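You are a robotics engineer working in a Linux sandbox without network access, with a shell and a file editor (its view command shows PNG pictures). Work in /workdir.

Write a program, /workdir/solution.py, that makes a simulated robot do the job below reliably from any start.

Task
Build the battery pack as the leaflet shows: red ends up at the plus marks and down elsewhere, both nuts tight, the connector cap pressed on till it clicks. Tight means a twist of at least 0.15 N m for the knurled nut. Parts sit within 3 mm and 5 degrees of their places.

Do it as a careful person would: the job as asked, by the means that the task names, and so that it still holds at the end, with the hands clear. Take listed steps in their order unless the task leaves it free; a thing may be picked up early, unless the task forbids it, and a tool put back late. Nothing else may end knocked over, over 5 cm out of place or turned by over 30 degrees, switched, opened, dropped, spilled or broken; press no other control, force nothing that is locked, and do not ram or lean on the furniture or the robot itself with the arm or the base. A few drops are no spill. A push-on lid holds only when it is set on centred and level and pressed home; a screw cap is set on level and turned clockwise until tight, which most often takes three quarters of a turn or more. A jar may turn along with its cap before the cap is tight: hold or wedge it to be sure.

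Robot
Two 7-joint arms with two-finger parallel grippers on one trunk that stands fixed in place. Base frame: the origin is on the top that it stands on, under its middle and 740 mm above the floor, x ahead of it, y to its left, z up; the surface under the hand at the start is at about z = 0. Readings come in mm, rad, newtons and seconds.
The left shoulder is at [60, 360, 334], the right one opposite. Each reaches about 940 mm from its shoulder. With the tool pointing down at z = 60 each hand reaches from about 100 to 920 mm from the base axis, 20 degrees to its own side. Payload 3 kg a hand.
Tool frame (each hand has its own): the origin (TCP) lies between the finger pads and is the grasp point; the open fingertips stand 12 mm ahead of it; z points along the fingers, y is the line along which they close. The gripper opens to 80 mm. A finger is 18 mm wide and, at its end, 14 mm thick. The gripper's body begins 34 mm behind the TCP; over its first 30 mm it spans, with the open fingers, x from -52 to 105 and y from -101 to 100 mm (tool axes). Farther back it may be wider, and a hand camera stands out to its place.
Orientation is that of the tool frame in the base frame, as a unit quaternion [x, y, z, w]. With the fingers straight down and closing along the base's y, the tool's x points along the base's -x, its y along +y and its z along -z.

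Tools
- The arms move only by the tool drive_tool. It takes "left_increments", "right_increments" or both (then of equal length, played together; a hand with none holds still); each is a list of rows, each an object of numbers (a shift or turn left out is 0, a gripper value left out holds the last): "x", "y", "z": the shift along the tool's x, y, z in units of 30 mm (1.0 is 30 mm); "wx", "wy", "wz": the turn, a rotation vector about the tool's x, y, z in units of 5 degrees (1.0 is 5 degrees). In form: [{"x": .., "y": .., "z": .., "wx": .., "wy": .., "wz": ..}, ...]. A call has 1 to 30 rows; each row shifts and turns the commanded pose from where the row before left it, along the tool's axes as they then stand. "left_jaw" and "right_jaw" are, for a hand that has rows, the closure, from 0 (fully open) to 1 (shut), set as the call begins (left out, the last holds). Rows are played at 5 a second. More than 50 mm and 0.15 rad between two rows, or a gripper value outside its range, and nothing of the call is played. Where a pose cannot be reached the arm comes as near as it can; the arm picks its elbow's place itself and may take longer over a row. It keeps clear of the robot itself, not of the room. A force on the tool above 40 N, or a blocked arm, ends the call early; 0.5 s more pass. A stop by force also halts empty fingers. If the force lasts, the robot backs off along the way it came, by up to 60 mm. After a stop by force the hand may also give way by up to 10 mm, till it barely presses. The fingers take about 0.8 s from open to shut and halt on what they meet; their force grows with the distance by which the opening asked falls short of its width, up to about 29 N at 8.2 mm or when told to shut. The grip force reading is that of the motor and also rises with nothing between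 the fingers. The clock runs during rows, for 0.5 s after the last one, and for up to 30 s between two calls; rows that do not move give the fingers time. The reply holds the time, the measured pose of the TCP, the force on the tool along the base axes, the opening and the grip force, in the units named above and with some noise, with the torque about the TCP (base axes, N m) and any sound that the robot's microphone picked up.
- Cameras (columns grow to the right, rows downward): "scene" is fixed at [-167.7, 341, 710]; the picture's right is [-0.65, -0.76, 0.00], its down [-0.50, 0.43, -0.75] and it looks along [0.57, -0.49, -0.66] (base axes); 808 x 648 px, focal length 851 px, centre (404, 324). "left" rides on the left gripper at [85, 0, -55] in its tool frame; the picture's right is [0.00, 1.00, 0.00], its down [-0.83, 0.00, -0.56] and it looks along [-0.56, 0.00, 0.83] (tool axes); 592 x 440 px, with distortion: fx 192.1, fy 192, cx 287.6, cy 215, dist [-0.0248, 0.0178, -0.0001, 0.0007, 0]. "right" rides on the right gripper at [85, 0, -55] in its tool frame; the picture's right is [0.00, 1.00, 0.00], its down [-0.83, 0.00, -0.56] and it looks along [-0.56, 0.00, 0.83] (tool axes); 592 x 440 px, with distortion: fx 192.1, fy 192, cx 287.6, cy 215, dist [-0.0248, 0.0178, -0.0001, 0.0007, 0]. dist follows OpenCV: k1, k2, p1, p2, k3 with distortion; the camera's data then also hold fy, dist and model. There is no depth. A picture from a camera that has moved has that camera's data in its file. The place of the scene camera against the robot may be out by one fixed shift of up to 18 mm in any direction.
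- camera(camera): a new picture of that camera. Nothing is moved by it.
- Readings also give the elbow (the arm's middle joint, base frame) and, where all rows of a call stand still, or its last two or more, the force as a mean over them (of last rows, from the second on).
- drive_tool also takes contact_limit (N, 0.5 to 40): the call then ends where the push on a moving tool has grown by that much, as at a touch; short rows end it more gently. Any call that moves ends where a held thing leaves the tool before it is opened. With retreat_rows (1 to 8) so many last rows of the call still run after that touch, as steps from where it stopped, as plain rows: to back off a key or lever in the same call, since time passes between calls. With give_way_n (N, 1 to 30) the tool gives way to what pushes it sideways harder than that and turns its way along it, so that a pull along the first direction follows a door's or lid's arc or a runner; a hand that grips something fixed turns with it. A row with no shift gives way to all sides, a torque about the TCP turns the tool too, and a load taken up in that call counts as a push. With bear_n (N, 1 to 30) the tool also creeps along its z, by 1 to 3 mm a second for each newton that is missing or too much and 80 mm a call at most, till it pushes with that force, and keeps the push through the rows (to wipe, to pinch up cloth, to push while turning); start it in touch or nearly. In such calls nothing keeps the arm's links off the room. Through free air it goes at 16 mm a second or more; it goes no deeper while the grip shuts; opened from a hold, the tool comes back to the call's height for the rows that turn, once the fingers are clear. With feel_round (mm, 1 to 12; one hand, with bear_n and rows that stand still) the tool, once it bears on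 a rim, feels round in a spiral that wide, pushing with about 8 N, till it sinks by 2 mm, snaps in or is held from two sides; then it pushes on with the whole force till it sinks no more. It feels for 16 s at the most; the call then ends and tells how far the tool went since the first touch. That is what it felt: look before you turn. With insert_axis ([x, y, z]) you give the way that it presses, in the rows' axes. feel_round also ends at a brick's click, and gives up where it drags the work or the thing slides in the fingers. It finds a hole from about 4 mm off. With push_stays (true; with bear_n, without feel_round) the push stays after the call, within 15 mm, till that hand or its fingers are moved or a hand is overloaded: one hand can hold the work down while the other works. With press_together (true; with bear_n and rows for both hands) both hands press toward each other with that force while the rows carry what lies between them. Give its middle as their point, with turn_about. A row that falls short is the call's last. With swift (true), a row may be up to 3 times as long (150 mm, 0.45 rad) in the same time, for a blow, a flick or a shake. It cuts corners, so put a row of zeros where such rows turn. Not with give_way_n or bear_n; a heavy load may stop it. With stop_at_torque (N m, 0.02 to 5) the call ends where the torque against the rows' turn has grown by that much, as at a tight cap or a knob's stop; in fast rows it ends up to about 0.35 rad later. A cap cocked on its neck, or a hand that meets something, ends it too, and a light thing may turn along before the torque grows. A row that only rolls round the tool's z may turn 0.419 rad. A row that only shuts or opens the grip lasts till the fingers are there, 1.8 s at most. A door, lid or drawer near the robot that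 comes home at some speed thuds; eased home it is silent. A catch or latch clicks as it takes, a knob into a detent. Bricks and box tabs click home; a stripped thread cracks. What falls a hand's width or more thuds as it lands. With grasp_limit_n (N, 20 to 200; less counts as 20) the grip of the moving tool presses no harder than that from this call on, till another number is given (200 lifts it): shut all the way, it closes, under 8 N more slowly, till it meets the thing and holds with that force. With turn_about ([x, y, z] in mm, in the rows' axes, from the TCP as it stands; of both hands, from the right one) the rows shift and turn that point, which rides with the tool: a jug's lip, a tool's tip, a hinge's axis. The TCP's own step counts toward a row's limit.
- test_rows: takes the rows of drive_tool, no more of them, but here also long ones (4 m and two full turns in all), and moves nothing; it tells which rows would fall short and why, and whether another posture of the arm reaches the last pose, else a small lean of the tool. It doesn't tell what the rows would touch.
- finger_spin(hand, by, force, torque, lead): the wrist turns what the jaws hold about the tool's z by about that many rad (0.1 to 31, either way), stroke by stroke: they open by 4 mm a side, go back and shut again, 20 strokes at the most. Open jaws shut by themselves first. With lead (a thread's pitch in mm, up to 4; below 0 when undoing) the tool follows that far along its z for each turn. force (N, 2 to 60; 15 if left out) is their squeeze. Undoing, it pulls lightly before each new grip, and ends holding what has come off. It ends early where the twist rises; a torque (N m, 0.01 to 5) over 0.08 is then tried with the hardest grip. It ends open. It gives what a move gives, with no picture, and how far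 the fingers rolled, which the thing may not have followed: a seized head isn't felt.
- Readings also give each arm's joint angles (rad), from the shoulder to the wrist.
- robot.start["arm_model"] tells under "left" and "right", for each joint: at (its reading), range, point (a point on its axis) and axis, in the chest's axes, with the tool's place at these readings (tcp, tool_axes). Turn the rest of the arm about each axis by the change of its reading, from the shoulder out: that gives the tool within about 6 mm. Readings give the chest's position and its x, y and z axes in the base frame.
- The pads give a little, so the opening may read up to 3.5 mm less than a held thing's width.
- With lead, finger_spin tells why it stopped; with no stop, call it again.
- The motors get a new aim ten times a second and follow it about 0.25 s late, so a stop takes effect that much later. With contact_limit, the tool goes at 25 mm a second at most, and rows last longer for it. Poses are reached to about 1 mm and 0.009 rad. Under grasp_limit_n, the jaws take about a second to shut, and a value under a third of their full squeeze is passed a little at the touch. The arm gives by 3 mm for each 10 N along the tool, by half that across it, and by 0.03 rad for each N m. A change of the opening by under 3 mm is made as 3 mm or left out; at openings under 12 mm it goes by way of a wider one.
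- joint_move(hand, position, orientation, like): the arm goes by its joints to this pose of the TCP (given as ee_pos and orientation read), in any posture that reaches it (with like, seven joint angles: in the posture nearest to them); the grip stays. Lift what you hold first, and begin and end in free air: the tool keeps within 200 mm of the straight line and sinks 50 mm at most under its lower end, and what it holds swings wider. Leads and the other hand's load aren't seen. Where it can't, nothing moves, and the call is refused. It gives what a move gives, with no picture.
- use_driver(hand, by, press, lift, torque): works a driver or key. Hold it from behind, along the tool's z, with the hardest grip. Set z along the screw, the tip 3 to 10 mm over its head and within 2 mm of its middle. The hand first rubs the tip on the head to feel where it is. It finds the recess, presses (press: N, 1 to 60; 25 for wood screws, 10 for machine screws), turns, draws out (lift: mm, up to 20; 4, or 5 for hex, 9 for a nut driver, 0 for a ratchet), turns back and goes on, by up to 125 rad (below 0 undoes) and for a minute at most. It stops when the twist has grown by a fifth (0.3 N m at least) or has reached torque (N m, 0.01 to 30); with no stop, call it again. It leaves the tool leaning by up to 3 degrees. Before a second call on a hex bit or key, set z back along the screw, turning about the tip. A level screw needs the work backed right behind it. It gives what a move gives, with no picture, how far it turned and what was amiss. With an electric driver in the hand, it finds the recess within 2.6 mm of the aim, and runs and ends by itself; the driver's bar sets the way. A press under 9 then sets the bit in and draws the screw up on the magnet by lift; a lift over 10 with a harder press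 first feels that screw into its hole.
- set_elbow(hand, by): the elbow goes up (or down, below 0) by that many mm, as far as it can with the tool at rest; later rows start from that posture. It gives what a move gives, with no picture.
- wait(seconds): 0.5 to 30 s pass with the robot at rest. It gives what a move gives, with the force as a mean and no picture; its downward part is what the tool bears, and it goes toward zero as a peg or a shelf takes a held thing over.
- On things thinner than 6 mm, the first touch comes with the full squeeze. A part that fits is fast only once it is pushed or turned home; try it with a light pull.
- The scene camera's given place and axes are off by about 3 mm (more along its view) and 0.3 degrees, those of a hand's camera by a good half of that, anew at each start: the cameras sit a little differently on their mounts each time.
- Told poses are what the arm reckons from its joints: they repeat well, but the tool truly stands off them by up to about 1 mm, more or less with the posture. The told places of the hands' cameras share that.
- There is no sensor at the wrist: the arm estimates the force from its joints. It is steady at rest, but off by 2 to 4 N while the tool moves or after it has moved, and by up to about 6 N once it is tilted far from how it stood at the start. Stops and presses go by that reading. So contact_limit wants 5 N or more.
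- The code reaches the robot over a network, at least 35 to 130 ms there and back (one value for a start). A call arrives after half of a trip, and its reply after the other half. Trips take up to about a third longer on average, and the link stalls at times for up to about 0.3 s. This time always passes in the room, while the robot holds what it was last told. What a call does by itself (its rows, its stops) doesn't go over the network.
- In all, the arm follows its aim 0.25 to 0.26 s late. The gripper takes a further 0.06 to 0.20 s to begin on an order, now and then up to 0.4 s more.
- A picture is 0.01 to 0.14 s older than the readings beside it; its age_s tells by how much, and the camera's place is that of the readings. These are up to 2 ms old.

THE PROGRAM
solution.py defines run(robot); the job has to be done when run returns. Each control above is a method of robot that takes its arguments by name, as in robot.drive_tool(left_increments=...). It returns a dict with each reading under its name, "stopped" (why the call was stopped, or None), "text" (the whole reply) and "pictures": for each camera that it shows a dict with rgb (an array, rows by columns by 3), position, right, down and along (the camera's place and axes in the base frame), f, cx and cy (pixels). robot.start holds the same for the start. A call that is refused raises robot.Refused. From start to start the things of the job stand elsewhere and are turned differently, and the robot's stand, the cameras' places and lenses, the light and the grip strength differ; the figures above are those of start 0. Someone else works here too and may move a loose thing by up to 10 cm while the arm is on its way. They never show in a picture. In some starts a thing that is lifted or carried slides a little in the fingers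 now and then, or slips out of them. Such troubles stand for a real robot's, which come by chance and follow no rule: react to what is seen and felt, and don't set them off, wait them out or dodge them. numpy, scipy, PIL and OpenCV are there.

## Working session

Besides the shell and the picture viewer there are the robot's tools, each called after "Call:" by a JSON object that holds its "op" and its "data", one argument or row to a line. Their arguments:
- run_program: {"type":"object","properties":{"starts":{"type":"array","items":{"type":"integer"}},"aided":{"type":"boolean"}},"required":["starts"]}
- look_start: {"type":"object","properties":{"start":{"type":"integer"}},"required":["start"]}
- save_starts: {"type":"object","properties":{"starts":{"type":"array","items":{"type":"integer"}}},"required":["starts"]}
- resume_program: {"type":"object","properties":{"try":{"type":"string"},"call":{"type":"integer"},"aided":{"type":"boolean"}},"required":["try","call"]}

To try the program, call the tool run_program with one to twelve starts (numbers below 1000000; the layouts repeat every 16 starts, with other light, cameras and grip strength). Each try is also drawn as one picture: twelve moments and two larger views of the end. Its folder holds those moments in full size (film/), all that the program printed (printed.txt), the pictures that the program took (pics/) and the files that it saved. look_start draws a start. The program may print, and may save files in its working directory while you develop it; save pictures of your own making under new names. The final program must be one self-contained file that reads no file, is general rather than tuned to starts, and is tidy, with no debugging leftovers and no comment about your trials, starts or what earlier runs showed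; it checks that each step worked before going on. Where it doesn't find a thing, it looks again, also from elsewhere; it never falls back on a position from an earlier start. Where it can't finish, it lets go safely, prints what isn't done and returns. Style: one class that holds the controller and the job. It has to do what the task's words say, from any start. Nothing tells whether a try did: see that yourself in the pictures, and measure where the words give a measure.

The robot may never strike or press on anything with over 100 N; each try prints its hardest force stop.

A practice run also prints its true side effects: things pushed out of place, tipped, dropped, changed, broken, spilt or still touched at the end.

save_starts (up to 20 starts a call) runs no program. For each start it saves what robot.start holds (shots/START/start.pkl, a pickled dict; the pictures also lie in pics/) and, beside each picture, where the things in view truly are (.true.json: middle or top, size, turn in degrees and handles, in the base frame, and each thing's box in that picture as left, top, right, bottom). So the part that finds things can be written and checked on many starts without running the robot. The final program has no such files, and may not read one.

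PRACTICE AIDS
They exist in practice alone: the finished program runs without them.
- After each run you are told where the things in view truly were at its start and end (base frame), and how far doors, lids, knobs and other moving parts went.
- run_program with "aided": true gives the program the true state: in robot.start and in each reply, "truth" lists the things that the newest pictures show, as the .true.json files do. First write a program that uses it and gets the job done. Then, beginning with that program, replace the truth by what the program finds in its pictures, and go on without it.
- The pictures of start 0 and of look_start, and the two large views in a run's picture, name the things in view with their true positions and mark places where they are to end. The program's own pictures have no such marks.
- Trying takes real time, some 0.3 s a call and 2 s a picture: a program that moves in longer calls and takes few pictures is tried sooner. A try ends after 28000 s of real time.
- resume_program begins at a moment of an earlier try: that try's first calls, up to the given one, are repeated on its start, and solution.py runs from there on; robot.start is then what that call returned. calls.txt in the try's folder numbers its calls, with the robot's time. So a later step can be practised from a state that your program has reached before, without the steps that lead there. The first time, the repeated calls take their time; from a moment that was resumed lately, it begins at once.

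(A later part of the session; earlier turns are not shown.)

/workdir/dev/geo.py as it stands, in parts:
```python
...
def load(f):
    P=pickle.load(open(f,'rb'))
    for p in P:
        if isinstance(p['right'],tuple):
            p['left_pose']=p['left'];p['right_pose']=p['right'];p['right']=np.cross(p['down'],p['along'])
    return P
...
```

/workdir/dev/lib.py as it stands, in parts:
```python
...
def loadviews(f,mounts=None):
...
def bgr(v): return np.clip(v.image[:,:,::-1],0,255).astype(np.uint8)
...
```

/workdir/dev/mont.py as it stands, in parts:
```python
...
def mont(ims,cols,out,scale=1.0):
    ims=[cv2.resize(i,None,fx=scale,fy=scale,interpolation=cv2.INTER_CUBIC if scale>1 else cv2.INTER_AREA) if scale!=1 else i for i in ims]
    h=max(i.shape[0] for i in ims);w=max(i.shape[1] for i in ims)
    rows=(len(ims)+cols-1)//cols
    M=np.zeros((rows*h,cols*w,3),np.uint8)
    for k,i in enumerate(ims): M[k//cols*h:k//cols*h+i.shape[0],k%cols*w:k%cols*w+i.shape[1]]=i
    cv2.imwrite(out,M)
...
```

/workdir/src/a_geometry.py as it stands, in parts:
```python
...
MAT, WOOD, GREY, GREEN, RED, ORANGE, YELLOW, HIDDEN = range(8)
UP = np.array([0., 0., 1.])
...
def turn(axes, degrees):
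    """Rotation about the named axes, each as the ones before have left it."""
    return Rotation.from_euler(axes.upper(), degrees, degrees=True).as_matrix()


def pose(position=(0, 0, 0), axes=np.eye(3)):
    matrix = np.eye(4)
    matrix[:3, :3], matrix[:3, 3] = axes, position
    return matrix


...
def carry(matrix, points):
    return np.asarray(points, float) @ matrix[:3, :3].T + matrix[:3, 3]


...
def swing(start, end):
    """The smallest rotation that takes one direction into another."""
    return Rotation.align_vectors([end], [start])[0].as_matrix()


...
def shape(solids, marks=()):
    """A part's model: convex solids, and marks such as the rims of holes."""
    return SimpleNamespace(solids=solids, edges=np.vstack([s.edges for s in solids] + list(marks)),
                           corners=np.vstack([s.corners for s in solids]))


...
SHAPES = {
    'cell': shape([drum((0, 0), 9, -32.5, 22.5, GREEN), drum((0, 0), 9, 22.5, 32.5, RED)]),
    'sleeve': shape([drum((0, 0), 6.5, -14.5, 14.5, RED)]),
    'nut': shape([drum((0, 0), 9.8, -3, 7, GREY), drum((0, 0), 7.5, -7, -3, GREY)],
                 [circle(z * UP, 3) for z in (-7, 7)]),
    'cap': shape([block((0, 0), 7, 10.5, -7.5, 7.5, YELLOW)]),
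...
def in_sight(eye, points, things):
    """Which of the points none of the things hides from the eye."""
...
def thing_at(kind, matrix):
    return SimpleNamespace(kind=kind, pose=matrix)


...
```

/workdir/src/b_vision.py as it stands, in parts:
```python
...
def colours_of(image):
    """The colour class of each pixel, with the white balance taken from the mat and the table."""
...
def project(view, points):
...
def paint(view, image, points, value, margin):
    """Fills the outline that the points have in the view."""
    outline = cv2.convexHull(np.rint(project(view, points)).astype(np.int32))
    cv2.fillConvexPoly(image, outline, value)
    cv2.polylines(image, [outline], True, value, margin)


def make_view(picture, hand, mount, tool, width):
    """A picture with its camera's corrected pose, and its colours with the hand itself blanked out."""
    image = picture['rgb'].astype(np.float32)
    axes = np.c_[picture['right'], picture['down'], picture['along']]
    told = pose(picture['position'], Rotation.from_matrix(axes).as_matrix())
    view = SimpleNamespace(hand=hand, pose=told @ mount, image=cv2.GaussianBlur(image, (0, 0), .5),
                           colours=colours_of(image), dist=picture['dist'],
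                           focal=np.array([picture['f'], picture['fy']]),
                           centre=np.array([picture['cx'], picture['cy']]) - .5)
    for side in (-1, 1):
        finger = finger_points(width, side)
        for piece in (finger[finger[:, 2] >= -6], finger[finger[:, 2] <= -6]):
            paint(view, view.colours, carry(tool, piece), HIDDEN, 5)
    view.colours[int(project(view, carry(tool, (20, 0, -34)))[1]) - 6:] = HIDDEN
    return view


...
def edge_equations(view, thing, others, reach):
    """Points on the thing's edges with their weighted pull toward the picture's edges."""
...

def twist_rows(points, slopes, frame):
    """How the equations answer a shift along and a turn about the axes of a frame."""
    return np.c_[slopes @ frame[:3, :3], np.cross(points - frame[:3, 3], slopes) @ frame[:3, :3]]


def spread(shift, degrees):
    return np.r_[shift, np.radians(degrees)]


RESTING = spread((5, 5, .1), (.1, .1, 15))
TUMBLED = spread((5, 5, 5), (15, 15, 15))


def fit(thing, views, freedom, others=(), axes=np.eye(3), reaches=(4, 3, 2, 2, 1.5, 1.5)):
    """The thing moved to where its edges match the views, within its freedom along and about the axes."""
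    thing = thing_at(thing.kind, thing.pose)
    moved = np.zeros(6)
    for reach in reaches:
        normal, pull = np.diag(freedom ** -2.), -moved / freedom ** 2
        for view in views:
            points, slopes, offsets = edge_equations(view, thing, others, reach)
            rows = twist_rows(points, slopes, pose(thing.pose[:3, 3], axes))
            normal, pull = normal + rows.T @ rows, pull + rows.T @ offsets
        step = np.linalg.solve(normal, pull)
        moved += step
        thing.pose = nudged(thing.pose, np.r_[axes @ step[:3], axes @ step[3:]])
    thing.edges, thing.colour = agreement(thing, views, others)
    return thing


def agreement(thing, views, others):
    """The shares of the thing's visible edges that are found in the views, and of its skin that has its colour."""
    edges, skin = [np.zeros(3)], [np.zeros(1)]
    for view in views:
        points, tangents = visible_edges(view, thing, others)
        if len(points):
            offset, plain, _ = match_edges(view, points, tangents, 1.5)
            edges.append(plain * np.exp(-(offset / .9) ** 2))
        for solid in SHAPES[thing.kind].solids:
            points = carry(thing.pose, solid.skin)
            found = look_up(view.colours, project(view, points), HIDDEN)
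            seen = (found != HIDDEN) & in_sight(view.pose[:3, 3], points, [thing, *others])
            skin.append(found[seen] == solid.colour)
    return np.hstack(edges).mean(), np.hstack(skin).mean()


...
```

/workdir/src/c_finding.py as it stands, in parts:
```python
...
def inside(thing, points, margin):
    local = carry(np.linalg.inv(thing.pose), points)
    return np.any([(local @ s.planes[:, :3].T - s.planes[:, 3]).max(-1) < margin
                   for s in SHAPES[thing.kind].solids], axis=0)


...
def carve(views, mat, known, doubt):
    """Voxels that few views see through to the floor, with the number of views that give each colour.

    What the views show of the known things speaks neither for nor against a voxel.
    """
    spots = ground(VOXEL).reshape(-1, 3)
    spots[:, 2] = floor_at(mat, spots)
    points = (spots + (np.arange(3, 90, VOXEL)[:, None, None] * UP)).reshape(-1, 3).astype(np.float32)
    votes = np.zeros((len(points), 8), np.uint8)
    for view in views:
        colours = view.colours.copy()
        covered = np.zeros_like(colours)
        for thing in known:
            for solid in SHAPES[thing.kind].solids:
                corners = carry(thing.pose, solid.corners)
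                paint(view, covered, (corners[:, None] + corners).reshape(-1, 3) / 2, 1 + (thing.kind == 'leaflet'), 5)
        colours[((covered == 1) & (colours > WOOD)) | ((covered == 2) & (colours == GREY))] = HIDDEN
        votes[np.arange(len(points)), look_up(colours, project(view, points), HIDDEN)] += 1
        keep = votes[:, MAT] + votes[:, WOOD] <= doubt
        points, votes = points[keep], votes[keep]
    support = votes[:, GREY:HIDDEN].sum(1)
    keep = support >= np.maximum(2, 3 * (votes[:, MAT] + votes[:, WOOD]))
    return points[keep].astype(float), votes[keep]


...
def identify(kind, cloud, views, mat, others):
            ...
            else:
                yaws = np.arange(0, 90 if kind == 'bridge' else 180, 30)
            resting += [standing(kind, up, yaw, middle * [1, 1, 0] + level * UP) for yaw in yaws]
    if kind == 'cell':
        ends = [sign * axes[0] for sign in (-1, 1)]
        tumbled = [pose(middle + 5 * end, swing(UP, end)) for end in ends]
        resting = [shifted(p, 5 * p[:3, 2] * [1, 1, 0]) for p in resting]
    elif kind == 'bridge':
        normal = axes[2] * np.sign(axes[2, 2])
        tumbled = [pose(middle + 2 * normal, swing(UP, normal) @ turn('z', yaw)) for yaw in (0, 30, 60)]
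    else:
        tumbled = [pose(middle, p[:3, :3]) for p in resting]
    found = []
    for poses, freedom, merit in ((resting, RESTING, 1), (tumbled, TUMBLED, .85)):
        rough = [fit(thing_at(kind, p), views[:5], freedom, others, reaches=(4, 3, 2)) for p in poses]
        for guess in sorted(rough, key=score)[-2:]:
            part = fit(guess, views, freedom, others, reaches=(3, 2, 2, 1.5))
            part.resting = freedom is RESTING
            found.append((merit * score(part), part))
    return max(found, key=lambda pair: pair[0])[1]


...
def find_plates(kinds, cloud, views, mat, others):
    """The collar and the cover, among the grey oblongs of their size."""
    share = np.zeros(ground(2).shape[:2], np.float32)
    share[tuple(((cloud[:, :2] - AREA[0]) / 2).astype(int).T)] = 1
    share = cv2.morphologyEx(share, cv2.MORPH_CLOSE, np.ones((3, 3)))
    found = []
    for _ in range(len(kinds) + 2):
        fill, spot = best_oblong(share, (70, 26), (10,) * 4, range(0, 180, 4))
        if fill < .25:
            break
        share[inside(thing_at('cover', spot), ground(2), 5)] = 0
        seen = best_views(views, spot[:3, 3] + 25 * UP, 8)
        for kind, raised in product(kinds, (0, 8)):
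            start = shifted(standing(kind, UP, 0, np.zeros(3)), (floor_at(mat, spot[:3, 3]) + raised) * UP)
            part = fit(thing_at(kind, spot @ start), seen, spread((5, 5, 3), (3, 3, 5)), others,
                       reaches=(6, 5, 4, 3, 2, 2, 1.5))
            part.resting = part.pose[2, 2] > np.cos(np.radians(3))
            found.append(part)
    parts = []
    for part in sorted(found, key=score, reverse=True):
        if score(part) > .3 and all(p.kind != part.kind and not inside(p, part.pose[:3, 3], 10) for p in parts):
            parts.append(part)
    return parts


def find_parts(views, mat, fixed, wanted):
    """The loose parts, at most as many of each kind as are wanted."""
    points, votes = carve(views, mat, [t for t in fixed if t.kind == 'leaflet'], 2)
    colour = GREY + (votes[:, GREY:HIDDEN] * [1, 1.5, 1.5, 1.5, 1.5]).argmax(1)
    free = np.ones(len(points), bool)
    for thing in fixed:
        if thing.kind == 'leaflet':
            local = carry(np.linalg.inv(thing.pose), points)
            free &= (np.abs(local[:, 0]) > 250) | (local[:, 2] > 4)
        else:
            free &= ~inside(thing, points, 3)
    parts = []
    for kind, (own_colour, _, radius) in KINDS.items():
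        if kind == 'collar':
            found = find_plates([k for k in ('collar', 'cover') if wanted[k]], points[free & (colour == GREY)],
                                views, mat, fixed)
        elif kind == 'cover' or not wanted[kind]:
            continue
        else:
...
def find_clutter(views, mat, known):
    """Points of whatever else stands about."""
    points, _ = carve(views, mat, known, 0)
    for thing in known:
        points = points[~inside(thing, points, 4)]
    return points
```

```bash
cd /workdir; cat dev/xbase.py dev/mont.py; cat solution.py | head -80; ls shots/0 shots/0/pics; cat shots/0/pics/*scene.true.json | head -60
```

```text
import numpy as np, pickle, time, os, sys
from scipy.spatial.transform import Rotation as Rot
DOWN=np.diag([-1.,1,-1])
def rz(d): return Rot.from_euler('z',d,degrees=True).as_matrix()
def ry(d): return Rot.from_euler('y',d,degrees=True).as_matrix()
def rx(d): return Rot.from_euler('x',d,degrees=True).as_matrix()
class X:
    def __init__(s,robot):
        s.r=robot; s.last=robot.start; s.n=0; s.pics=[]
        s.cmd={h:s.pose(h) for h in('left','right')}
    def pose(s,h):
        return np.array(s.last[h+'_ee_pos']),Rot.from_quat(s.last[h+'_orientation']).as_matrix()
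    def rows(s,p0,R0,p1,R1,step=45,ang=.14):
        rv=Rot.from_matrix(R0.T@R1).as_rotvec()
        n=int(max(1,np.ceil(np.linalg.norm(p1-p0)/step),np.ceil(np.linalg.norm(rv)/ang)))
        out=[];R=R0
        for i in range(n):
            d=R.T@(p1-p0)/n/30; w=np.degrees(rv)/n/5
            out.append(dict(x=d[0],y=d[1],z=d[2],wx=w[0],wy=w[1],wz=w[2]))
            R=R@Rot.from_rotvec(rv/n).as_matrix()
        return [{k:float(v) for k,v in r.items()} for r in out]
    def go(s,h,p,R=None,step=45,jaw=None,pad=0,quiet=False,meas=False,**kw):
        p=np.array(p,float); p0,R0=s.pose(h) if meas else s.cmd[h]
        if R is None:R=R0
        rows=s.rows(p0,R0,p,R,step)+[{'x':0.}]*pad
        if jaw is not None: kw[h+'_jaw']=jaw
        for i in range(0,len(rows),30):
            s.last=s.r.drive_tool(**{h+'_increments':rows[i:i+30]},**kw)
            if s.last['stopped']:break
        s.cmd[h]=(p,R)
        if s.last['stopped']: s.cmd={k:s.pose(k) for k in s.cmd}
        q,Q=s.pose(h)
        if not quiet: print('go',h,p.round(1),'err',(q-p).round(1),np.degrees(Rot.from_matrix(Q@R.T).as_rotvec()).round(2),'F',s.last[h+'_ft_force'],'w',s.last[h+'_width'],'t',s.last['time'],s.last['stopped'],list(s.last.get('pictures',{})))
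        return s.last
    def pic(s,c,tag=''):
        r=s.r.camera(camera=c)
        d=dict(r['pictures'][c]); d['cam']=c; d['tag']=tag
        for h in('left','right'):
            d[h+'_pose']=s.pose(h); d[h+'_w']=s.last[h+'_width']; d[h+'_q']=s.last[h+'_joint angles']
        d['truth']=r.get('truth')
        s.pics.append(d); return d
    def save(s): pickle.dump(s.pics,open('xp.pkl','wb'))
    def jaw(s,h,w,n=1,**kw):
        s.last=s.r.drive_tool(**{h+'_increments':[{'x':0.}]*n,h+'_jaw':float(1-w/80)},**kw)
        print('jaw',h,w,s.last[h+'_width'],s.last[h+'_grasp_force'],s.last[h+'_ft_force'],s.last['stopped'])
    def view(s,h,tgt,dist,yaw,tilt,tag=''):
        R=rz(yaw)@ry(tilt)@DOWN
        al=R@np.array([-.5625,0,.8268]); cam=np.array(tgt)-al*dist
        s.go(h,cam-R@np.array([85,0,-55]),R,pad=2); s.pic(h,tag)
    def extra(s):
        t=[l for l in s.last['text'].split('\n') if not l.startswith(('time','left_','right_','chest','head pan')) and 'joints allow' not in l]
        if t: print('   >>',' | '.join(t)[:400])
    def mv(s,h,p,R=None,step=45,**kw):
        if R is None:R=s.cmd[h][1]
        s.go(h,p,R,step=step,quiet=True,**kw); q,Q=s.pose(h)
        e=q-np.array(p)
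        if np.linalg.norm(e)>2.5 or s.last['stopped']: print('mv',h,np.round(p,1),'err',e.round(1),s.last[h+'_ft_force']); s.extra()
        if np.linalg.norm(e)>6 and not kw.get('contact_limit'): s.save(); raise SystemExit('short')
    def fine(s,h,p,R,tol=.3):
        p=np.array(p,float)
        for i in range(5):
            q,Q=s.pose(h); e=p-q; w=Rot.from_matrix(R@Q.T).as_rotvec()
            if np.linalg.norm(e[:2])<tol and np.linalg.norm(w)<.005: break
            c,C=s.cmd[h]; s.go(h,c+e*.8,Rot.from_rotvec(w*.8).as_matrix()@C,quiet=True,pad=1)
        print('fine',i,e.round(2),np.degrees(w).round(2))
    def call(s,h,rows,tag,**kw):
        s.last=s.r.drive_tool(**{h+'_increments':rows},**kw); s.st(h,tag)
    def st(s,h,tag):
        r=s.last;q,Q=s.pose(h)
        print(tag,q,'tilt',np.degrees(Q[:2,2]).round(1),'F',r[h+'_ft_force'],'w',r[h+'_width'],'t',r['time']); s.extra()
    def sync(s,h): s.cmd[h]=s.pose(h)
    def pick(s,h,p,yaw,w,zs=170):
        R=rz(yaw)@DOWN
        s.mv(h,[p[0],p[1],zs],R,jaw=1-w/80); s.mv(h,np.add(p,[0,0,15]),R); s.fine(h,np.add(p,[0,0,15]),R,.5); s.mv(h,s.cmd[h][0]-[0,0,15],step=8,pad=1); s.jaw(h,0)
        off=np.array(p)-s.pose(h)[0]; s.st(h,'picked'); s.mv(h,[p[0],p[1],zs],R,step=25); return off
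    def both(s,tg,pad=2,**kw):
        n=max(len(s.rows(*s.cmd[h],np.array(p,float),R)) for h,(p,R) in tg.items());a={}
        for h,(p,R) in tg.items():
            p=np.array(p,float);d=np.linalg.norm(p-s.cmd[h][0]);w=np.linalg.norm(Rot.from_matrix(s.cmd[h][1].T@R).as_rotvec())
            r=s.rows(*s.cmd[h],p,R,step=max(d,1e-3)/(n-.01),ang=max(w,1e-6)/(n-.01));a[h+'_increments']=r+[{'x':0.}]*(n-len(r)+pad);s.cmd[h]=(p,R)
        s.last=s.r.drive_tool(**a,**kw)
        for h in tg:
            e=s.pose(h)[0]-s.cmd[h][0]
            if np.linalg.norm(e)>3 or s.last['stopped']: print('short',h,s.cmd[h][0].round(),e.round(1)); s.extra(); s.sync(h)
def camview(c,yaw,tilt):
    R=rz(yaw)@ry(tilt)@DOWN; return np.array(c,float)-R@np.array([85,0,-55]),R

def ins(x,h,t,R,z0,z1,w,zs=190,lim=5,bear=6,pic=True):
    x.mv(h,[*t,zs],R); x.mv(h,[*t,z0+5],R,step=25); x.fine(h,[*t,z0+5],R)
    if pic: x.pic(h,'over')
    for k in range(3):
        x.mv(h,[*x.cmd[h][0][:2],z1],R,step=4,contact_limit=lim); x.st(h,'down')
        if not x.last['stopped'] or x.pose(h)[0][2]<z1+4: break
        x.call(h,[{'x':0}],'feel',bear_n=bear,feel_round=4); x.sync(h)
    x.sync(h)
    if w:
        x.jaw(h,w); x.mv(h,x.cmd[h][0]+[0,0,30],R,step=15)
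        if pic: x.pic(h,'after')
        x.mv(h,[*t,zs],R)
AW=[.2,-.6,-1.3,2.2,-.6,1.1,0.]; RD=[.7,-.1,0,2.3,0,.95,-.7]
def resume(robot):
    x=X.__new__(X); x.r=robot; x.pics=[]; x.last=robot.wait(seconds=.5); x.cmd={h:x.pose(h) for h in('left','right')}; return x
import sys,cv2,numpy as np
def mont(ims,cols,out,scale=1.0):
    ims=[cv2.resize(i,None,fx=scale,fy=scale,interpolation=cv2.INTER_CUBIC if scale>1 else cv2.INTER_AREA) if scale!=1 else i for i in ims]
    h=max(i.shape[0] for i in ims);w=max(i.shape[1] for i in ims)
    rows=(len(ims)+cols-1)//cols
    M=np.zeros((rows*h,cols*w,3),np.uint8)
    for k,i in enumerate(ims): M[k//cols*h:k//cols*h+i.shape[0],k%cols*w:k%cols*w+i.shape[1]]=i
    cv2.imwrite(out,M)
if __name__=='__main__':
    out,cols,scale=sys.argv[1],int(sys.argv[2]),float(sys.argv[3])
    ims=[]
    for f in sys.argv[4:]:
        if ':' in f:
            f,c=f.split(':');c=[int(v) for v in c.split(',')]; i=cv2.imread(f)[c[1]:c[3],c[0]:c[2]].copy()
        else:i=cv2.imread(f)
        cv2.putText(i,f.split('/')[-1][:-4],(2,10),0,.35,(0,255,255),1); ims.append(i)
    mont(ims,cols,out,scale)
import numpy as np, pickle, time, os, sys
from scipy.spatial.transform import Rotation as Rot
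DOWN=np.diag([-1.,1,-1])
def rz(d): return Rot.from_euler('z',d,degrees=True).as_matrix()
def ry(d): return Rot.from_euler('y',d,degrees=True).as_matrix()
def rx(d): return Rot.from_euler('x',d,degrees=True).as_matrix()
class X:
    def __init__(s,robot):
        s.r=robot; s.last=robot.start; s.n=0; s.pics=[]
        s.cmd={h:s.pose(h) for h in('left','right')}
    def pose(s,h):
        return np.array(s.last[h+'_ee_pos']),Rot.from_quat(s.last[h+'_orientation']).as_matrix()
    def rows(s,p0,R0,p1,R1,step=45,ang=.14):
        rv=Rot.from_matrix(R0.T@R1).as_rotvec()
        n=int(max(1,np.ceil(np.linalg.norm(p1-p0)/step),np.ceil(np.linalg.norm(rv)/ang)))
        out=[];R=R0
        for i in range(n):
            d=R.T@(p1-p0)/n/30; w=np.degrees(rv)/n/5
            out.append(dict(x=d[0],y=d[1],z=d[2],wx=w[0],wy=w[1],wz=w[2]))
            R=R@Rot.from_rotvec(rv/n).as_matrix()
        return [{k:float(v) for k,v in r.items()} for r in out]
    def go(s,h,p,R=None,step=45,jaw=None,pad=0,quiet=False,meas=False,**kw):
        p=np.array(p,float); p0,R0=s.pose(h) if meas else s.cmd[h]
        if R is None:R=R0
        rows=s.rows(p0,R0,p,R,step)+[{'x':0.}]*pad
        if jaw is not None: kw[h+'_jaw']=jaw
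        for i in range(0,len(rows),30):
            s.last=s.r.drive_tool(**{h+'_increments':rows[i:i+30]},**kw)
            if s.last['stopped']:break
        s.cmd[h]=(p,R)
        if s.last['stopped']: s.cmd={k:s.pose(k) for k in s.cmd}
        q,Q=s.pose(h)
        if not quiet: print('go',h,p.round(1),'err',(q-p).round(1),np.degrees(Rot.from_matrix(Q@R.T).as_rotvec()).round(2),'F',s.last[h+'_ft_force'],'w',s.last[h+'_width'],'t',s.last['time'],s.last['stopped'],list(s.last.get('pictures',{})))
        return s.last
    def pic(s,c,tag=''):
        r=s.r.camera(camera=c)
        d=dict(r['pictures'][c]); d['cam']=c; d['tag']=tag
        for h in('left','right'):
            d[h+'_pose']=s.pose(h); d[h+'_w']=s.last[h+'_width']; d[h+'_q']=s.last[h+'_joint angles']
        d['truth']=r.get('truth')
        s.pics.append(d); return d
    def save(s): pickle.dump(s.pics,open('xp.pkl','wb'))
    def jaw(s,h,w,n=1,**kw):
        s.last=s.r.drive_tool(**{h+'_increments':[{'x':0.}]*n,h+'_jaw':float(1-w/80)},**kw)
        print('jaw',h,w,s.last[h+'_width'],s.last[h+'_grasp_force'],s.last[h+'_ft_force'],s.last['stopped'])
    def view(s,h,tgt,dist,yaw,tilt,tag=''):
        R=rz(yaw)@ry(tilt)@DOWN
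        al=R@np.array([-.5625,0,.8268]); cam=np.array(tgt)-al*dist
        s.go(h,cam-R@np.array([85,0,-55]),R,pad=2); s.pic(h,tag)
    def extra(s):
        t=[l for l in s.last['text'].split('\n') if not l.startswith(('time','left_','right_','chest','head pan')) and 'joints allow' not in l]
        if t: print('   >>',' | '.join(t)[:400])
    def mv(s,h,p,R=None,step=45,**kw):
        if R is None:R=s.cmd[h][1]
        s.go(h,p,R,step=step,quiet=True,**kw); q,Q=s.pose(h)
        e=q-np.array(p)
        if np.linalg.norm(e)>2.5 or s.last['stopped']: print('mv',h,np.round(p,1),'err',e.round(1),s.last[h+'_ft_force']); s.extra()
        if np.linalg.norm(e)>6 and not kw.get('contact_limit'): s.save(); raise SystemExit('short')
    def fine(s,h,p,R,tol=.3):
        p=np.array(p,float)
        for i in range(5):
            q,Q=s.pose(h); e=p-q; w=Rot.from_matrix(R@Q.T).as_rotvec()
            if np.linalg.norm(e[:2])<tol and np.linalg.norm(w)<.005: break
            c,C=s.cmd[h]; s.go(h,c+e*.8,Rot.from_rotvec(w*.8).as_matrix()@C,quiet=True,pad=1)
        print('fine',i,e.round(2),np.degrees(w).round(2))
    def call(s,h,rows,tag,**kw):
        s.last=s.r.drive_tool(**{h+'_increments':rows},**kw); s.st(h,tag)
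    def st(s,h,tag):
        r=s.last;q,Q=s.pose(h)
        print(tag,q,'tilt',np.degrees(Q[:2,2]).round(1),'F',r[h+'_ft_force'],'w',r[h+'_width'],'t',r['time']); s.extra()
    def sync(s,h): s.cmd[h]=s.pose(h)
    def pick(s,h,p,yaw,w,zs=170):
        R=rz(yaw)@DOWN
        s.mv(h,[p[0],p[1],zs],R,jaw=1-w/80); s.mv(h,np.add(p,[0,0,15]),R); s.fine(h,np.add(p,[0,0,15]),R,.5); s.mv(h,s.cmd[h][0]-[0,0,15],step=8,pad=1); s.jaw(h,0)
        off=np.array(p)-s.pose(h)[0]; s.st(h,'picked'); s.mv(h,[p[0],p[1],zs],R,step=25); return off
    def both(s,tg,pad=2,**kw):
        n=max(len(s.rows(*s.cmd[h],np.array(p,float),R)) for h,(p,R) in tg.items());a={}
        for h,(p,R) in tg.items():
            p=np.array(p,float);d=np.linalg.norm(p-s.cmd[h][0]);w=np.linalg.norm(Rot.from_matrix(s.cmd[h][1].T@R).as_rotvec())
            r=s.rows(*s.cmd[h],p,R,step=max(d,1e-3)/(n-.01),ang=max(w,1e-6)/(n-.01));a[h+'_increments']=r+[{'x':0.}]*(n-len(r)+pad);s.cmd[h]=(p,R)
shots/0:
pics
start.pkl

shots/0/pics:
000_left.json
000_left.png
000_left.true.json
000_right.json
000_right.png
000_right.true.json
000_scene.json
000_scene.png
000_scene.true.json
{"time_s": 0.0, "things": [{"name": "lithium cell", "centre": [362.0, 178.0, 47.0], "size": [18.0, 18.0, 65.0], "yaw": -90.0, "tilt": 180, "foot_top_z": [14.0, 79.0], "box": [147, 457, 177, 508]}, {"name": "lithium cell", "centre": [200.0, 8.0, 33.0], "size": [18.0, 18.0, 65.0], "yaw": 132.0, "tilt": 0, "foot_top_z": [0.0, 65.0], "box": [395, 476, 414, 532]}, {"name": "lithium cell", "centre": [514.0, 140.0, 9.0], "size": [18.0, 18.0, 65.0], "yaw": -92.0, "tilt": 90, "foot_top_z": [-3.0, 22.0], "box": [113, 384, 153, 430]}, {"name": "lithium cell", "centre": [424.0, 132.0, 47.0], "size": [18.0, 18.0, 65.0], "yaw": 120.0, "tilt": 180, "foot_top_z":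 [14.0, 79.0], "box": [158, 398, 186, 448]}, {"name": "lithium cell", "centre": [362.0, 86.0, 47.0], "size": [18.0, 18.0, 65.0], "yaw": -170.0, "tilt": 180, "foot_top_z": [14.0, 79.0], "box": [230, 411, 255, 460]}, {"name": "lithium cell", "centre": [424.0, 86.0, 47.0], "size": [18.0, 18.0, 65.0], "yaw": -100.0, "tilt": 180, "foot_top_z": [14.0, 79.0], "box": [198, 378, 224, 426]}, {"name": "lithium cell", "centre": [447.0, -18.0, 47.0], "size": [18.0, 18.0, 65.0], "yaw": -131.0, "tilt": 0, "foot_top_z": [14.0, 79.0], "box": [269, 324, 291, 376]}, {"name": "lithium cell", "centre": [313.0, 72.0, 47.0], "size": [18.0, 18.0, 65.0], "yaw": -133.0, "tilt": 0, "foot_top_z": [14.0, 79.0], "box": [270, 432, 294, 487]}, {"name": "rod sleeve", "centre": [367.0, 230.0, 15.0], "size": [13.0, 13.0, 29.0], "yaw": 177.0, "tilt": 0, "foot_top_z": [0.0, 29.0]}, {"name": "contact bridge", "centre": [248.0, -74.0, 22.0], "size": [42.0, 42.0, 15.0], "yaw": 54.0, "tilt": 0, "foot_top_z": [14.0, 29.0], "box": [412, 428, 455, 463]}, {"name": "rod sleeve", "centre": [274.0, -211.0, 29.0], "size": [13.0, 13.0, 29.0], "yaw": 154.0, "tilt": 0, "foot_top_z": [14.0, 43.0], "box": [500, 352, 513, 378]}, {"name": "contact bridge", "centre": [197.0, -370.0, 8.0], "size": [42.0, 42.0, 15.0], "yaw": -136.0, "tilt": 0, "foot_top_z": [0.0, 15.0], "box": [623, 341, 662, 369]}, {"name": "cell collar", "centre": [414.0, -304.0, 24.0], "size": [140.0, 52.0, 20.0], "yaw": 93.0, "tilt": 0, "foot_top_z": [14.0, 34.0], "box": [428, 250, 527, 317]}, {"name": "pack cover", "centre": [344.0, -272.0, 25.0], "size": [140.0, 52.0, 6.0], "yaw": -90.0, "tilt": 0, "foot_top_z": [22.0, 28.0], "box": [446, 281, 553, 352]}, {"name": "knurled nut", "centre": [195.0, 86.0, 10.0], "size": [20.0, 20.0, 14.0], "yaw": 90.0, "tilt":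 90, "foot_top_z": [-3.0, 22.0], "box": [335, 556, 358, 580]}, {"name": "knurled nut", "centre": [255.0, -5.0, 21.0], "size": [20.0, 20.0, 14.0], "yaw": -90.0, "tilt": 0, "foot_top_z": [14.0, 28.0], "box": [369, 460, 389, 481]}]}
```

View /workdir/start0/pics/000_scene.png

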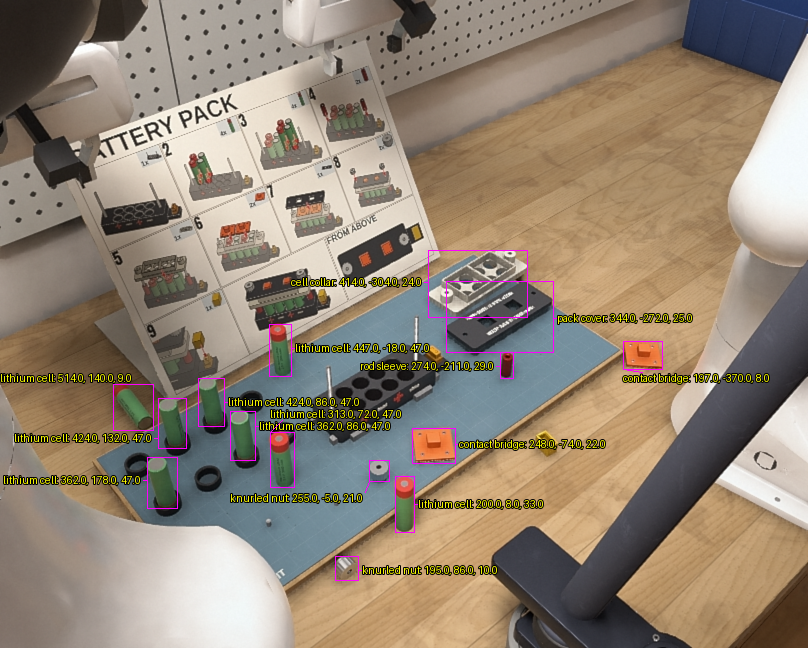

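```bash
cd /workdir/dev; cat > t4.py <<'E'
from lib import *
s=int(sys.argv[1]);V,T=loadviews('/workdir/runs/009_start%d/xp.pkl'%s)
mont([bgr(V[int(i)]) for i in sys.argv[2:]],3,'/workdir/v/a.png')
E
python t4.py 0 0 1 2 3 4 5 6 7 8; for s in 0 1 2 3 4 5 6 7 8 9 10 11 12 13 14 15; do python - <<E
import json,glob
T={}
for f in glob.glob('/workdir/shots/$s/pics/*.true.json'):
    for t in json.load(open(f))['things']: T[(t['name'],tuple(t['centre']))]=t
print($s,' '.join('%s(%d,%d,%d%s)'%(t['name'].split()[-1][:3],*t['centre'],'' if t['tilt']==0 else ' t%d'%t['tilt']) for t in sorted(T.values(),key=lambda t:t['name']) if not(t['name'].endswith('cell') and t['tilt']==180)))
E
done
```

```text
0 col(414,-304,24) bri(248,-74,22) bri(197,-370,8) nut(195,86,10 t90) nut(255,-5,21) cel(200,8,33) cel(514,140,9 t90) cel(447,-18,47) cel(313,72,47) cov(344,-272,25) sle(367,230,15) sle(274,-211,29)
1 col(430,-268,24) bri(199,-16,18 t22) bri(247,-322,22) nut(284,60,21) nut(283,-15,21) cel(376,225,33) cel(480,83,33) cel(438,-2,47) cel(397,49,47) cov(344,-272,25) sle(241,155,29) sle(315,207,29)
2 col(385,-244,24) bri(164,158,22) bri(190,-306,19 t25) nut(141,100,7) nut(214,20,21) cel(220,134,47) cel(452,-83,24 t61) cel(360,-85,47) cel(348,-121,47) cov(294,-222,25) sle(348,277,6 t90) sle(384,284,15)
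3 col(430,-268,24) bri(267,-51,22) bri(218,-357,19 t25) nut(276,26,21) nut(195,-24,7) cel(242,135,47) cel(423,-155,47) cel(454,-105,47) cel(436,-6,47) cov(344,-272,25) sle(232,57,29) sle(220,-198,29)
4 col(411,-179,24) bri(264,-382,22) bri(474,-380,21 t28) nut(262,105,21) nut(211,20,21) cel(321,124,47) cel(502,6,24 t60) cel(490,-303,33) cel(315,65,47) cov(344,-322,25) sle(190,-90,15) sle(288,30,29)
5 col(430,-268,24) bri(223,-205,22) bri(194,-301,15 t24) nut(223,91,21) nut(216,-16,21) cel(371,227,33) cel(306,54,47) cel(459,-137,47) cel(433,-33,47) cov(344,-272,25) sle(222,27,29) sle(200,-135,15)
6 col(444,-203,24) bri(189,-260,15 t20) bri(220,-88,22) nut(265,43,21) nut(197,14,7) cel(177,67,9 t90) cel(438,-65,47) cel(503,55,9 t90) cel(464,148,47) cov(344,-272,25) sle(405,229,15) sle(275,199,29)
7 col(430,-268,24) bri(277,-203,22) bri(229,-302,22) nut(227,70,21) nut(192,-47,7) cel(234,109,47) cel(502,-78,24 t60) cel(492,-179,33) cel(491,-140,33) cov(344,-272,25) sle(233,-127,29) sle(226,-76,29)
8 col(430,-268,24) bri(255,-181,22) bri(238,-379,8) nut(179,62,7 t180) nut(275,-3,21) cel(217,176,47) cel(362,132,47) cel(501,-93,27 t50) cel(444,-174,47) cov(344,-272,25) sle(199,222,15) sle(294,-113,29)
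9 col(430,-268,24) bri(200,-207,18 t22) bri(221,-316,22) nut(181,100,7 t180) nut(275,-17,21) cel(219,31,47) cel(458,-33,47) cel(492,1,33) cel(495,-137,33) cov(344,-272,25) sle(227,222,15) sle(433,238,15)
10 col(423,-112,24) bri(265,-308,22) bri(270,-158,22) nut(268,153,21) nut(264,-15,21) cel(227,238,33) cel(482,70,33) cel(440,-7,47) cel(401,-230,47) cov(344,-272,25) sle(275,199,29) sle(192,-6,6 t90)
11 col(380,-218,24) bri(175,-180,22) bri(224,-263,22) nut(168,72,21) nut(212,-4,21) cel(188,241,47) cel(414,49,47) cel(388,-11,47) cel(415,-94,47) cov(294,-222,25) sle(196,200,29) sle(143,5,15)
12 col(431,-175,24) bri(262,-170,22) bri(198,-196,17 t22) nut(201,95,10 t90) nut(284,68,21) cel(227,140,47) cel(528,215,33) cel(402,12,47) cel(324,201,47) cov(344,-222,25) sle(294,126,29) sle(191,237,15)
13 col(430,-268,24) bri(268,-176,22) bri(201,-334,18 t27) nut(191,30,7) nut(267,-37,21) cel(169,159,9 t90) cel(482,-58,33) cel(403,-159,47) cel(317,149,47) cov(344,-272,25) sle(216,-32,29) sle(277,-119,29)
14 col(422,-290,24) bri(225,-164,22) bri(196,-295,17 t20) nut(238,130,21) nut(255,82,21) cel(288,7,47) cel(483,16,33) cel(457,-37,47) cel(406,-97,47) cov(344,-272,25) sle(221,222,15) sle(399,227,15)
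15 col(430,-268,24) bri(276,-118,22) bri(226,-379,8) nut(252,96,21) nut(279,-43,21) cel(247,12,47) cel(485,98,33) cel(389,-6,47) cel(391,-82,47) cov(344,-272,25) sle(193,98,6 t90) sle(456,208,29)
```

View /workdir/v/a.png

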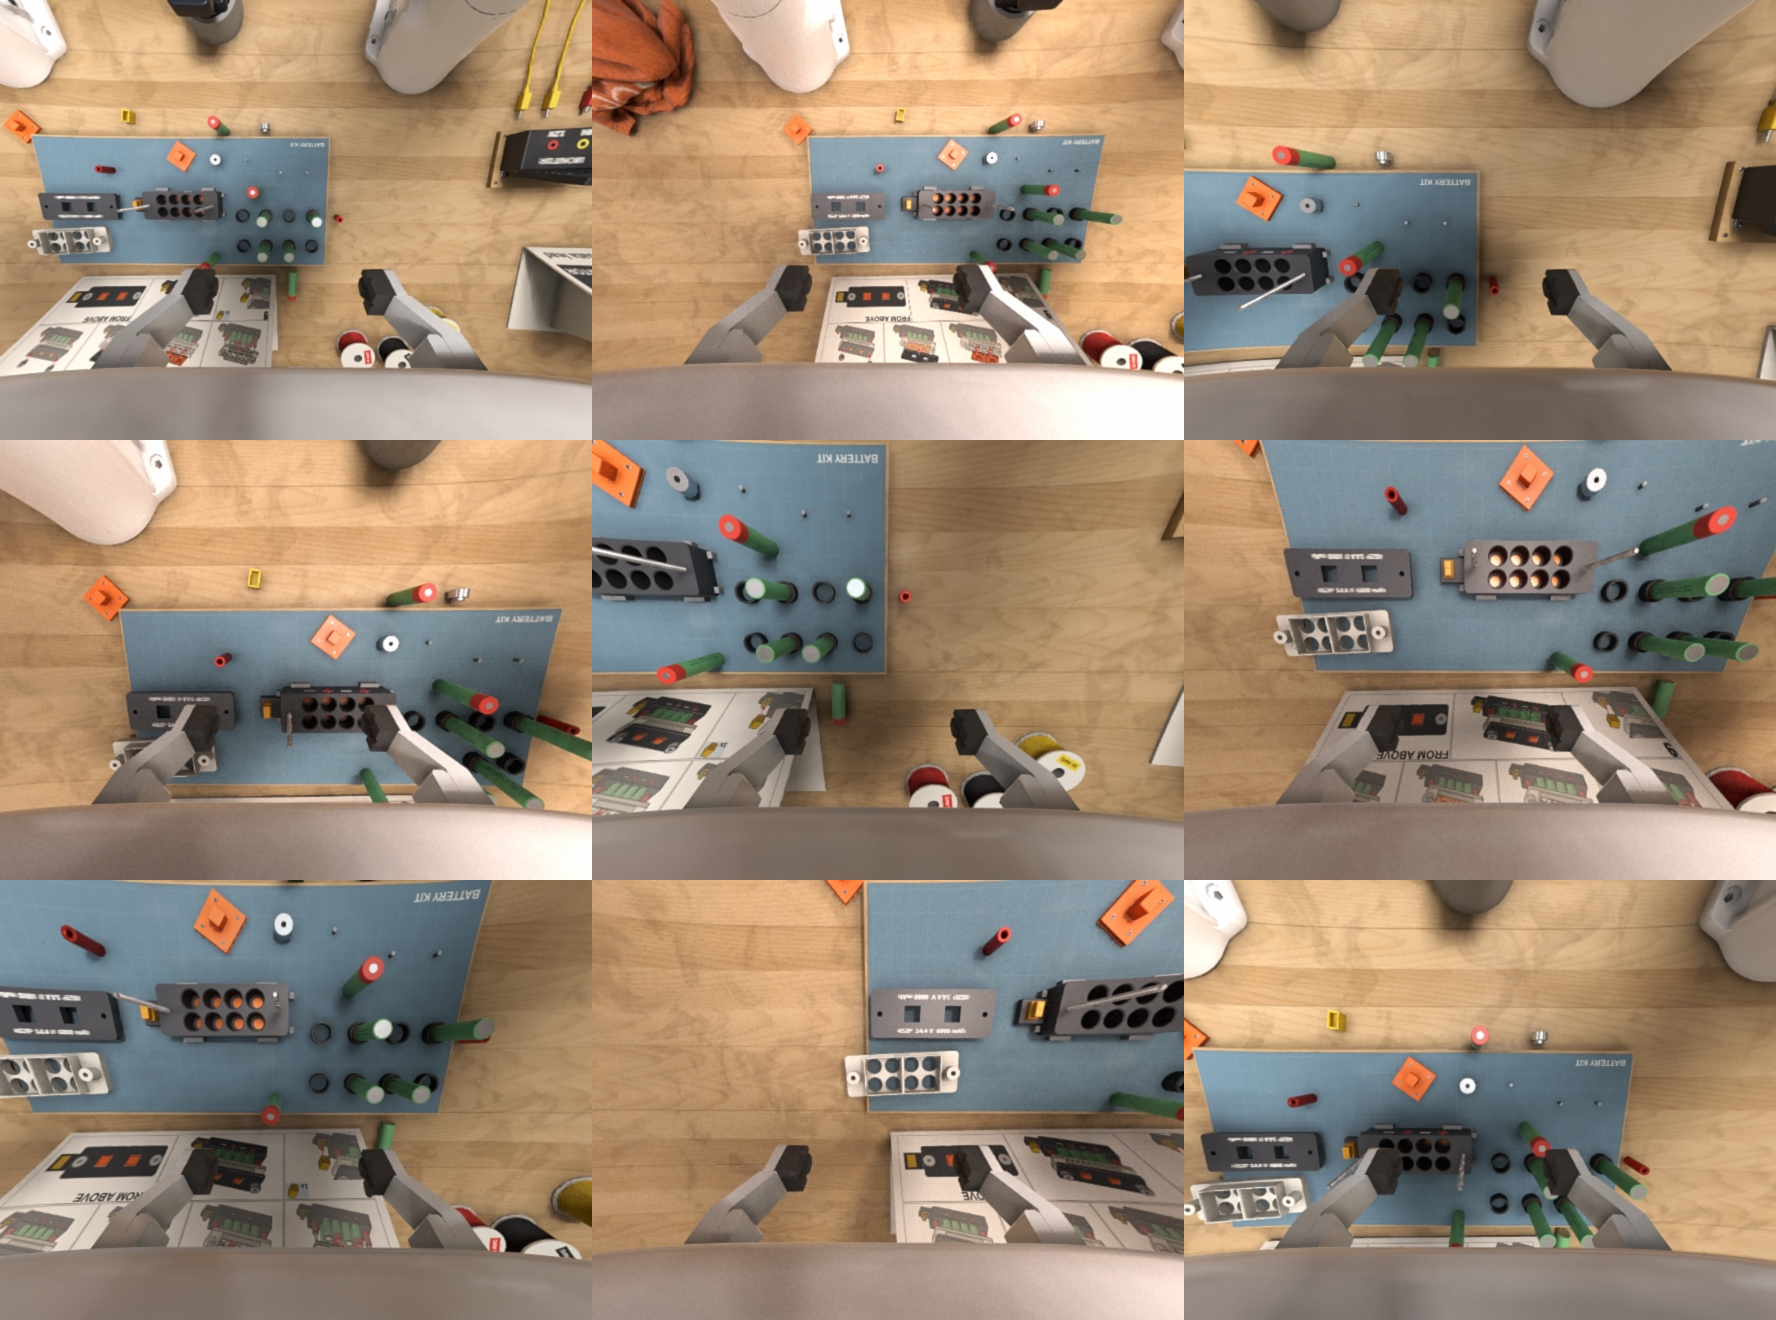

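```bash
cd /workdir; python - <<'E'
import re
b=open('src/b_vision.py').read()
b=b.replace("""                           colours=colours_of(image), dist=picture['dist'],
""","""                           colours=colours_of(image), gaps={}, dist=picture['dist'],
""")
b=b.replace('''def twist_rows(''','''def outline_equations(view, thing, reach):
    """Points of the thing with their weighted pull back into the patch that has its colours."""
    model = SHAPES[thing.kind]
    if model.colours not in view.gaps:
        foreign = ~np.isin(view.colours, (*model.colours, HIDDEN))
        gap = cv2.distanceTransform(foreign.astype(np.uint8), cv2.DIST_L2, 3)
        view.gaps[model.colours] = np.minimum(8 * gap, 255).astype(np.uint8)
    points = carry(thing.pose, model.edges[:, :3])
    pixels = project(view, points[:, None] + .5 * np.eye(4, 3, -1))
    gap = ndimage.map_coordinates(view.gaps[model.colours], pixels.T[::-1], float, order=1).T / 8
    weight = (gap[:, 0] > .3) / (1 + (gap[:, 0] / reach) ** 2)
    return points, (gap[:, 1:] - gap[:, :1]) / .5 * weight[:, None], -gap[:, 0] * weight


def twist_rows(''')
b=b.replace('''def fit(thing, views, freedom, others=(), axes=np.eye(3), reaches=(4, 3, 2, 2, 1.5, 1.5)):
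    """The thing moved to where its edges match the views, within its freedom along and about the axes."""
    thing = thing_at(thing.kind, thing.pose)
    moved = np.zeros(6)
    for reach in reaches:
        normal, pull = np.diag(freedom ** -2.), -moved / freedom ** 2
        for view in views:
            points, slopes, offsets = edge_equations(view, thing, others, reach)
''','''def fit(thing, views, freedom, others=(), axes=np.eye(3), coarse=(), fine=(3, 2, 2, 1.5, 1.5)):
    """The thing moved to where it matches the views, within its freedom along and about the axes.

    The coarse steps go by its colour's outline and the fine ones by its edges; each has a reach in pixels.
    """
    thing = thing_at(thing.kind, thing.pose)
    moved = np.zeros(6)
    for index, reach in enumerate((*coarse, *fine)):
        normal, pull = np.diag(freedom ** -2.), -moved / freedom ** 2
        for view in views:
            points, slopes, offsets = (outline_equations(view, thing, reach) if index < len(coarse)
                                       else edge_equations(view, thing, others, reach))
''')
b=b.replace('''            seen = (found != HIDDEN) & in_sight(view.pose[:3, 3], points, [thing, *others])
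''','''            seen = (found != HIDDEN) & ((found != GREY) | (solid.colour == GREY))
            seen &= in_sight(view.pose[:3, 3], points, [thing, *others])
''').replace("edges, skin = [np.zeros(3)], [np.zeros(1)]","edges, skin = [np.zeros(3)], [np.zeros(2)]")
b=b.replace("TUMBLED = spread((5, 5, 5), (15, 15, 15))","TUMBLED = spread((5, 5, 5), (15, 15, 15))\nCOARSE = (10, 10, 8, 6, 5, 4, 3, 3)")
open('src/b_vision.py','w').write(b)
a=open('src/a_geometry.py').read()
a=a.replace("""                           corners=np.vstack([s.corners for s in solids]))""","""                           corners=np.vstack([s.corners for s in solids]),
                           colours=tuple({s.colour for s in solids}))""")
open('src/a_geometry.py','w').write(a)
c=open('src/c_finding.py').read()
c=c.replace("""        colours[((covered == 1) & (colours > WOOD)) | ((covered == 2) & (colours == GREY))] = HIDDEN
""","""        colours[(covered == 2) & (colours == GREY)] = WOOD
        colours[(covered == 1) & (colours > WOOD)] = HIDDEN
""")
c=c.replace("""                paint(view, covered, (corners[:, None] + corners).reshape(-1, 3) / 2, 1 + (thing.kind == 'leaflet'), 5)""",
"""                paint(view, covered, (corners[:, None] + corners).reshape(-1, 3) / 2,
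                      1 + (thing.kind == 'leaflet' and len(known) == 1), 5)""")
c=c.replace("""        normal = axes[2] * np.sign(axes[2, 2])
        tumbled = [pose(middle + 2 * normal, swing(UP, normal) @ turn('z', yaw)) for yaw in (0, 30, 60)]
""","""        tumbled = [pose(middle, turn('z', yaw)) for yaw in (0, 30, 60)]
""")
c=c.replace("others, reaches=(4, 3, 2)) for p in poses]","others, coarse=COARSE, fine=(2, 2))\n                 for p in poses]")
c=c.replace("others, reaches=(3, 2, 2, 1.5))","others, coarse=(3, 3))")
c=c.replace("reaches=(6, 5, 4, 3, 2, 2, 1.5))","coarse=COARSE)")
c=c.replace("(np.abs(local[:, 0]) > 250) | (local[:, 2] > 4)","(np.abs(local[:, 0]) > 215) | (local[:, 2] > 4)")
c=c.replace("free &= ~inside(thing, points, 3)","free &= ~inside(thing, points, np.where(colour == GREY, 9, 3))")
c=c.replace("carve(views, mat, known, 0)","carve(views, mat, known, 2)")
open('src/c_finding.py','w').write(c)
E
cd dev; python t3.py 0 1 2 4 6 7 8 10
```

```text
start 0 [340.  -70.  -89.5] [340.44 -70.36 -89.9 ] leaf [ 494.67 -107.93] 0.67 15 [ 1.4 11.9  3.2]
    cell 0.66/0.70 e0.9 | cell 0.60/0.73 e1.1 | cell 0.61/0.69 e1.0 | bridge 0.60/0.80 e1.0 | bridge 0.66/0.69 e0.8 | sleeve 0.73/0.55 e1.0 | cap 0.63/0.95 e1.0 ![ 176. -173.    7.] t0/180 | cover 0.49/0.85 e0.9 ![ 344. -273.   24.] t8/0 | nut 0.70/0.68 e0.7 | nut 0.55/0.66 e0.4
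start 1 [338. -70. -90.] [340.57 -70.37 -89.92] leaf [515.81 -79.19] 0.66 17 [ 1.6 14.6  3.1]
    cell 0.71/0.68 e1.0 | cell 0.60/0.72 e1.0 | cell 0.50/0.72 e1.2 | cell 0.41/0.86 e110.2 ![537. -49.  37.] t96/0 | cell 0.50/0.61 e1.2 | cell 0.51/0.51 e0.8 | sleeve 0.65/0.68 e0.8 | cap 0.76/0.89 e-1.0 ![ 227. -164.   21.] t0/None | cover 0.51/0.80 e1.1 ![ 345. -273.   24.] t6/0 | collar 0.32/0.95 e214.8 ![340. -73.  28.] t4/0 | nut 0.66/0.66 e0.9 | nut 0.59/0.59 e0.8
start 2 [292. -22. -90.] [289.98 -20.79 -90.1 ] leaf [465.23 -53.54] 0.7 17 [ 1.6 13.9  3. ]
    cell 0.70/0.85 e1.5 ![360. -86.  46.] t0/0 | cell 0.55/0.74 e0.9 | cell 0.54/0.74 e1.3 | cell 0.49/0.69 e0.9 | cell 0.50/0.58 e1.1 | cell 0.46/0.57 e1.1 | bridge 0.57/0.92 e1.1 | sleeve 0.56/0.63 e2.0 ![348. 276.   7.] t124/90 | sleeve 0.51/0.44 e1.0 | cap 0.62/0.92 e-1.0 ![147. -53.   8.] t0/None | collar 0.45/0.96 e2.1 ![ 385. -246.   23.] t5/0 | cover 0.42/0.90 e1.9 ![ 294. -223.   24.] t6/0 | nut 0.61/0.73 e0.7 | nut 0.40/0.92 e216.0 ![ 310. -173.   21.] t0/0
start 4 [ 340. -120.  -90.] [ 339.84 -120.43  -90.04] leaf [ 516.82 -120.44] 0.71 17 [ 1.4 11.8  2.9]
    cell 0.51/0.91 e0.8 ![502.   6.  23.] t65/60 | cell 0.58/0.74 e0.9 | cell 0.58/0.71 e1.0 | cell 0.56/0.70 e0.8 | cell 0.53/0.62 e0.9 | bridge 0.52/0.96 e1.1 | sleeve 0.68/0.68 e0.6 | cap 0.69/0.84 e-1.0 ![ 237. -138.   21.] t0/None | collar 0.55/0.99 e1.5 ![ 412. -180.   23.] t3/0 | cover 0.43/0.88 e0.9 ![ 344. -323.   25.] t10/0 | nut 0.61/0.69 e0.3 | nut 0.63/0.56 e0.3
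start 6 [340. -72. -90.] [340.33 -69.83 -89.91] leaf [ 508.5  -188.58] 0.81 17 [ 1.5 12.2  3.1]
    cell 0.62/0.79 e1.0 | cell 0.62/0.78 e0.8 | cell 0.61/0.72 e0.8 | cell 0.55/0.67 e0.9 | cell 0.62/0.50 e1.4 | cell 0.36/0.59 e3.1 ![506.  55.   9.] t89/90 | bridge 0.60/0.71 e0.7 | sleeve 0.69/0.58 e0.8 | cap 0.75/0.91 e-1.0 ![ 274. -191.   21.] t0/None | nut 0.88/0.78 e336.4 ![ 470. -223.    9.] t74/0 | nut 0.76/0.82 e366.8 ![ 470. -261.   10.] t90/0
start 7 [338. -68. -90.] [340.17 -69.69 -89.94] leaf [516.53 -69.72] 0.66 16 [ 1.4 12.2  2.9]
    cell 0.65/0.75 e0.9 | cell 0.66/0.70 e0.7 | cell 0.64/0.66 e0.8 | cell 0.68/0.59 e0.6 | cell 0.58/0.64 e0.9 | bridge 0.66/0.76 e0.8 | cap 0.78/0.89 e-1.0 ![ 283. -117.   21.] t0/None | nut 0.45/0.95 e323.9 ![ 429. -267.   24.] t89/0 | nut 0.42/0.83 e3.2 ![226.  71.  24.] t89/0
start 8 [338. -70. -90.] [340.13 -69.53 -89.9 ] leaf [508.97 -70.86] 0.75 17 [ 1.6 11.3  2.9]
    cell 0.68/0.69 e0.9 | cell 0.64/0.74 e1.1 | cell 0.59/0.64 e0.7 | cell 0.65/0.54 e1.2 | cap 0.77/0.82 e-1.0 ![ 190. -116.   11.] t90/None | cover 0.58/0.87 e0.7 ![ 344. -271.   25.] t5/0 | collar 0.43/0.89 e214.8 ![340. -73.  25.] t9/0 | nut 0.72/0.65 e0.5 | nut 0.58/0.78 e0.8
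start 10 [338. -70. -90.] [339.78 -70.25 -89.95] leaf [515.74 -70.21] 0.79 17 [ 1.4 12.9  2.9]
    cell 0.61/0.75 e0.8 | cell 0.70/0.59 e1.0 | cell 0.60/0.68 e0.9 | cell 0.56/0.66 e1.0 | cell 0.58/0.62 e0.8 | bridge 0.69/0.70 e0.5 | sleeve 0.65/0.45 e0.6 | cap 0.68/0.89 e-1.0 ![193. -99.   7.] t0/None | nut 0.66/0.66 e0.3 | nut 0.64/0.60 e0.2
```

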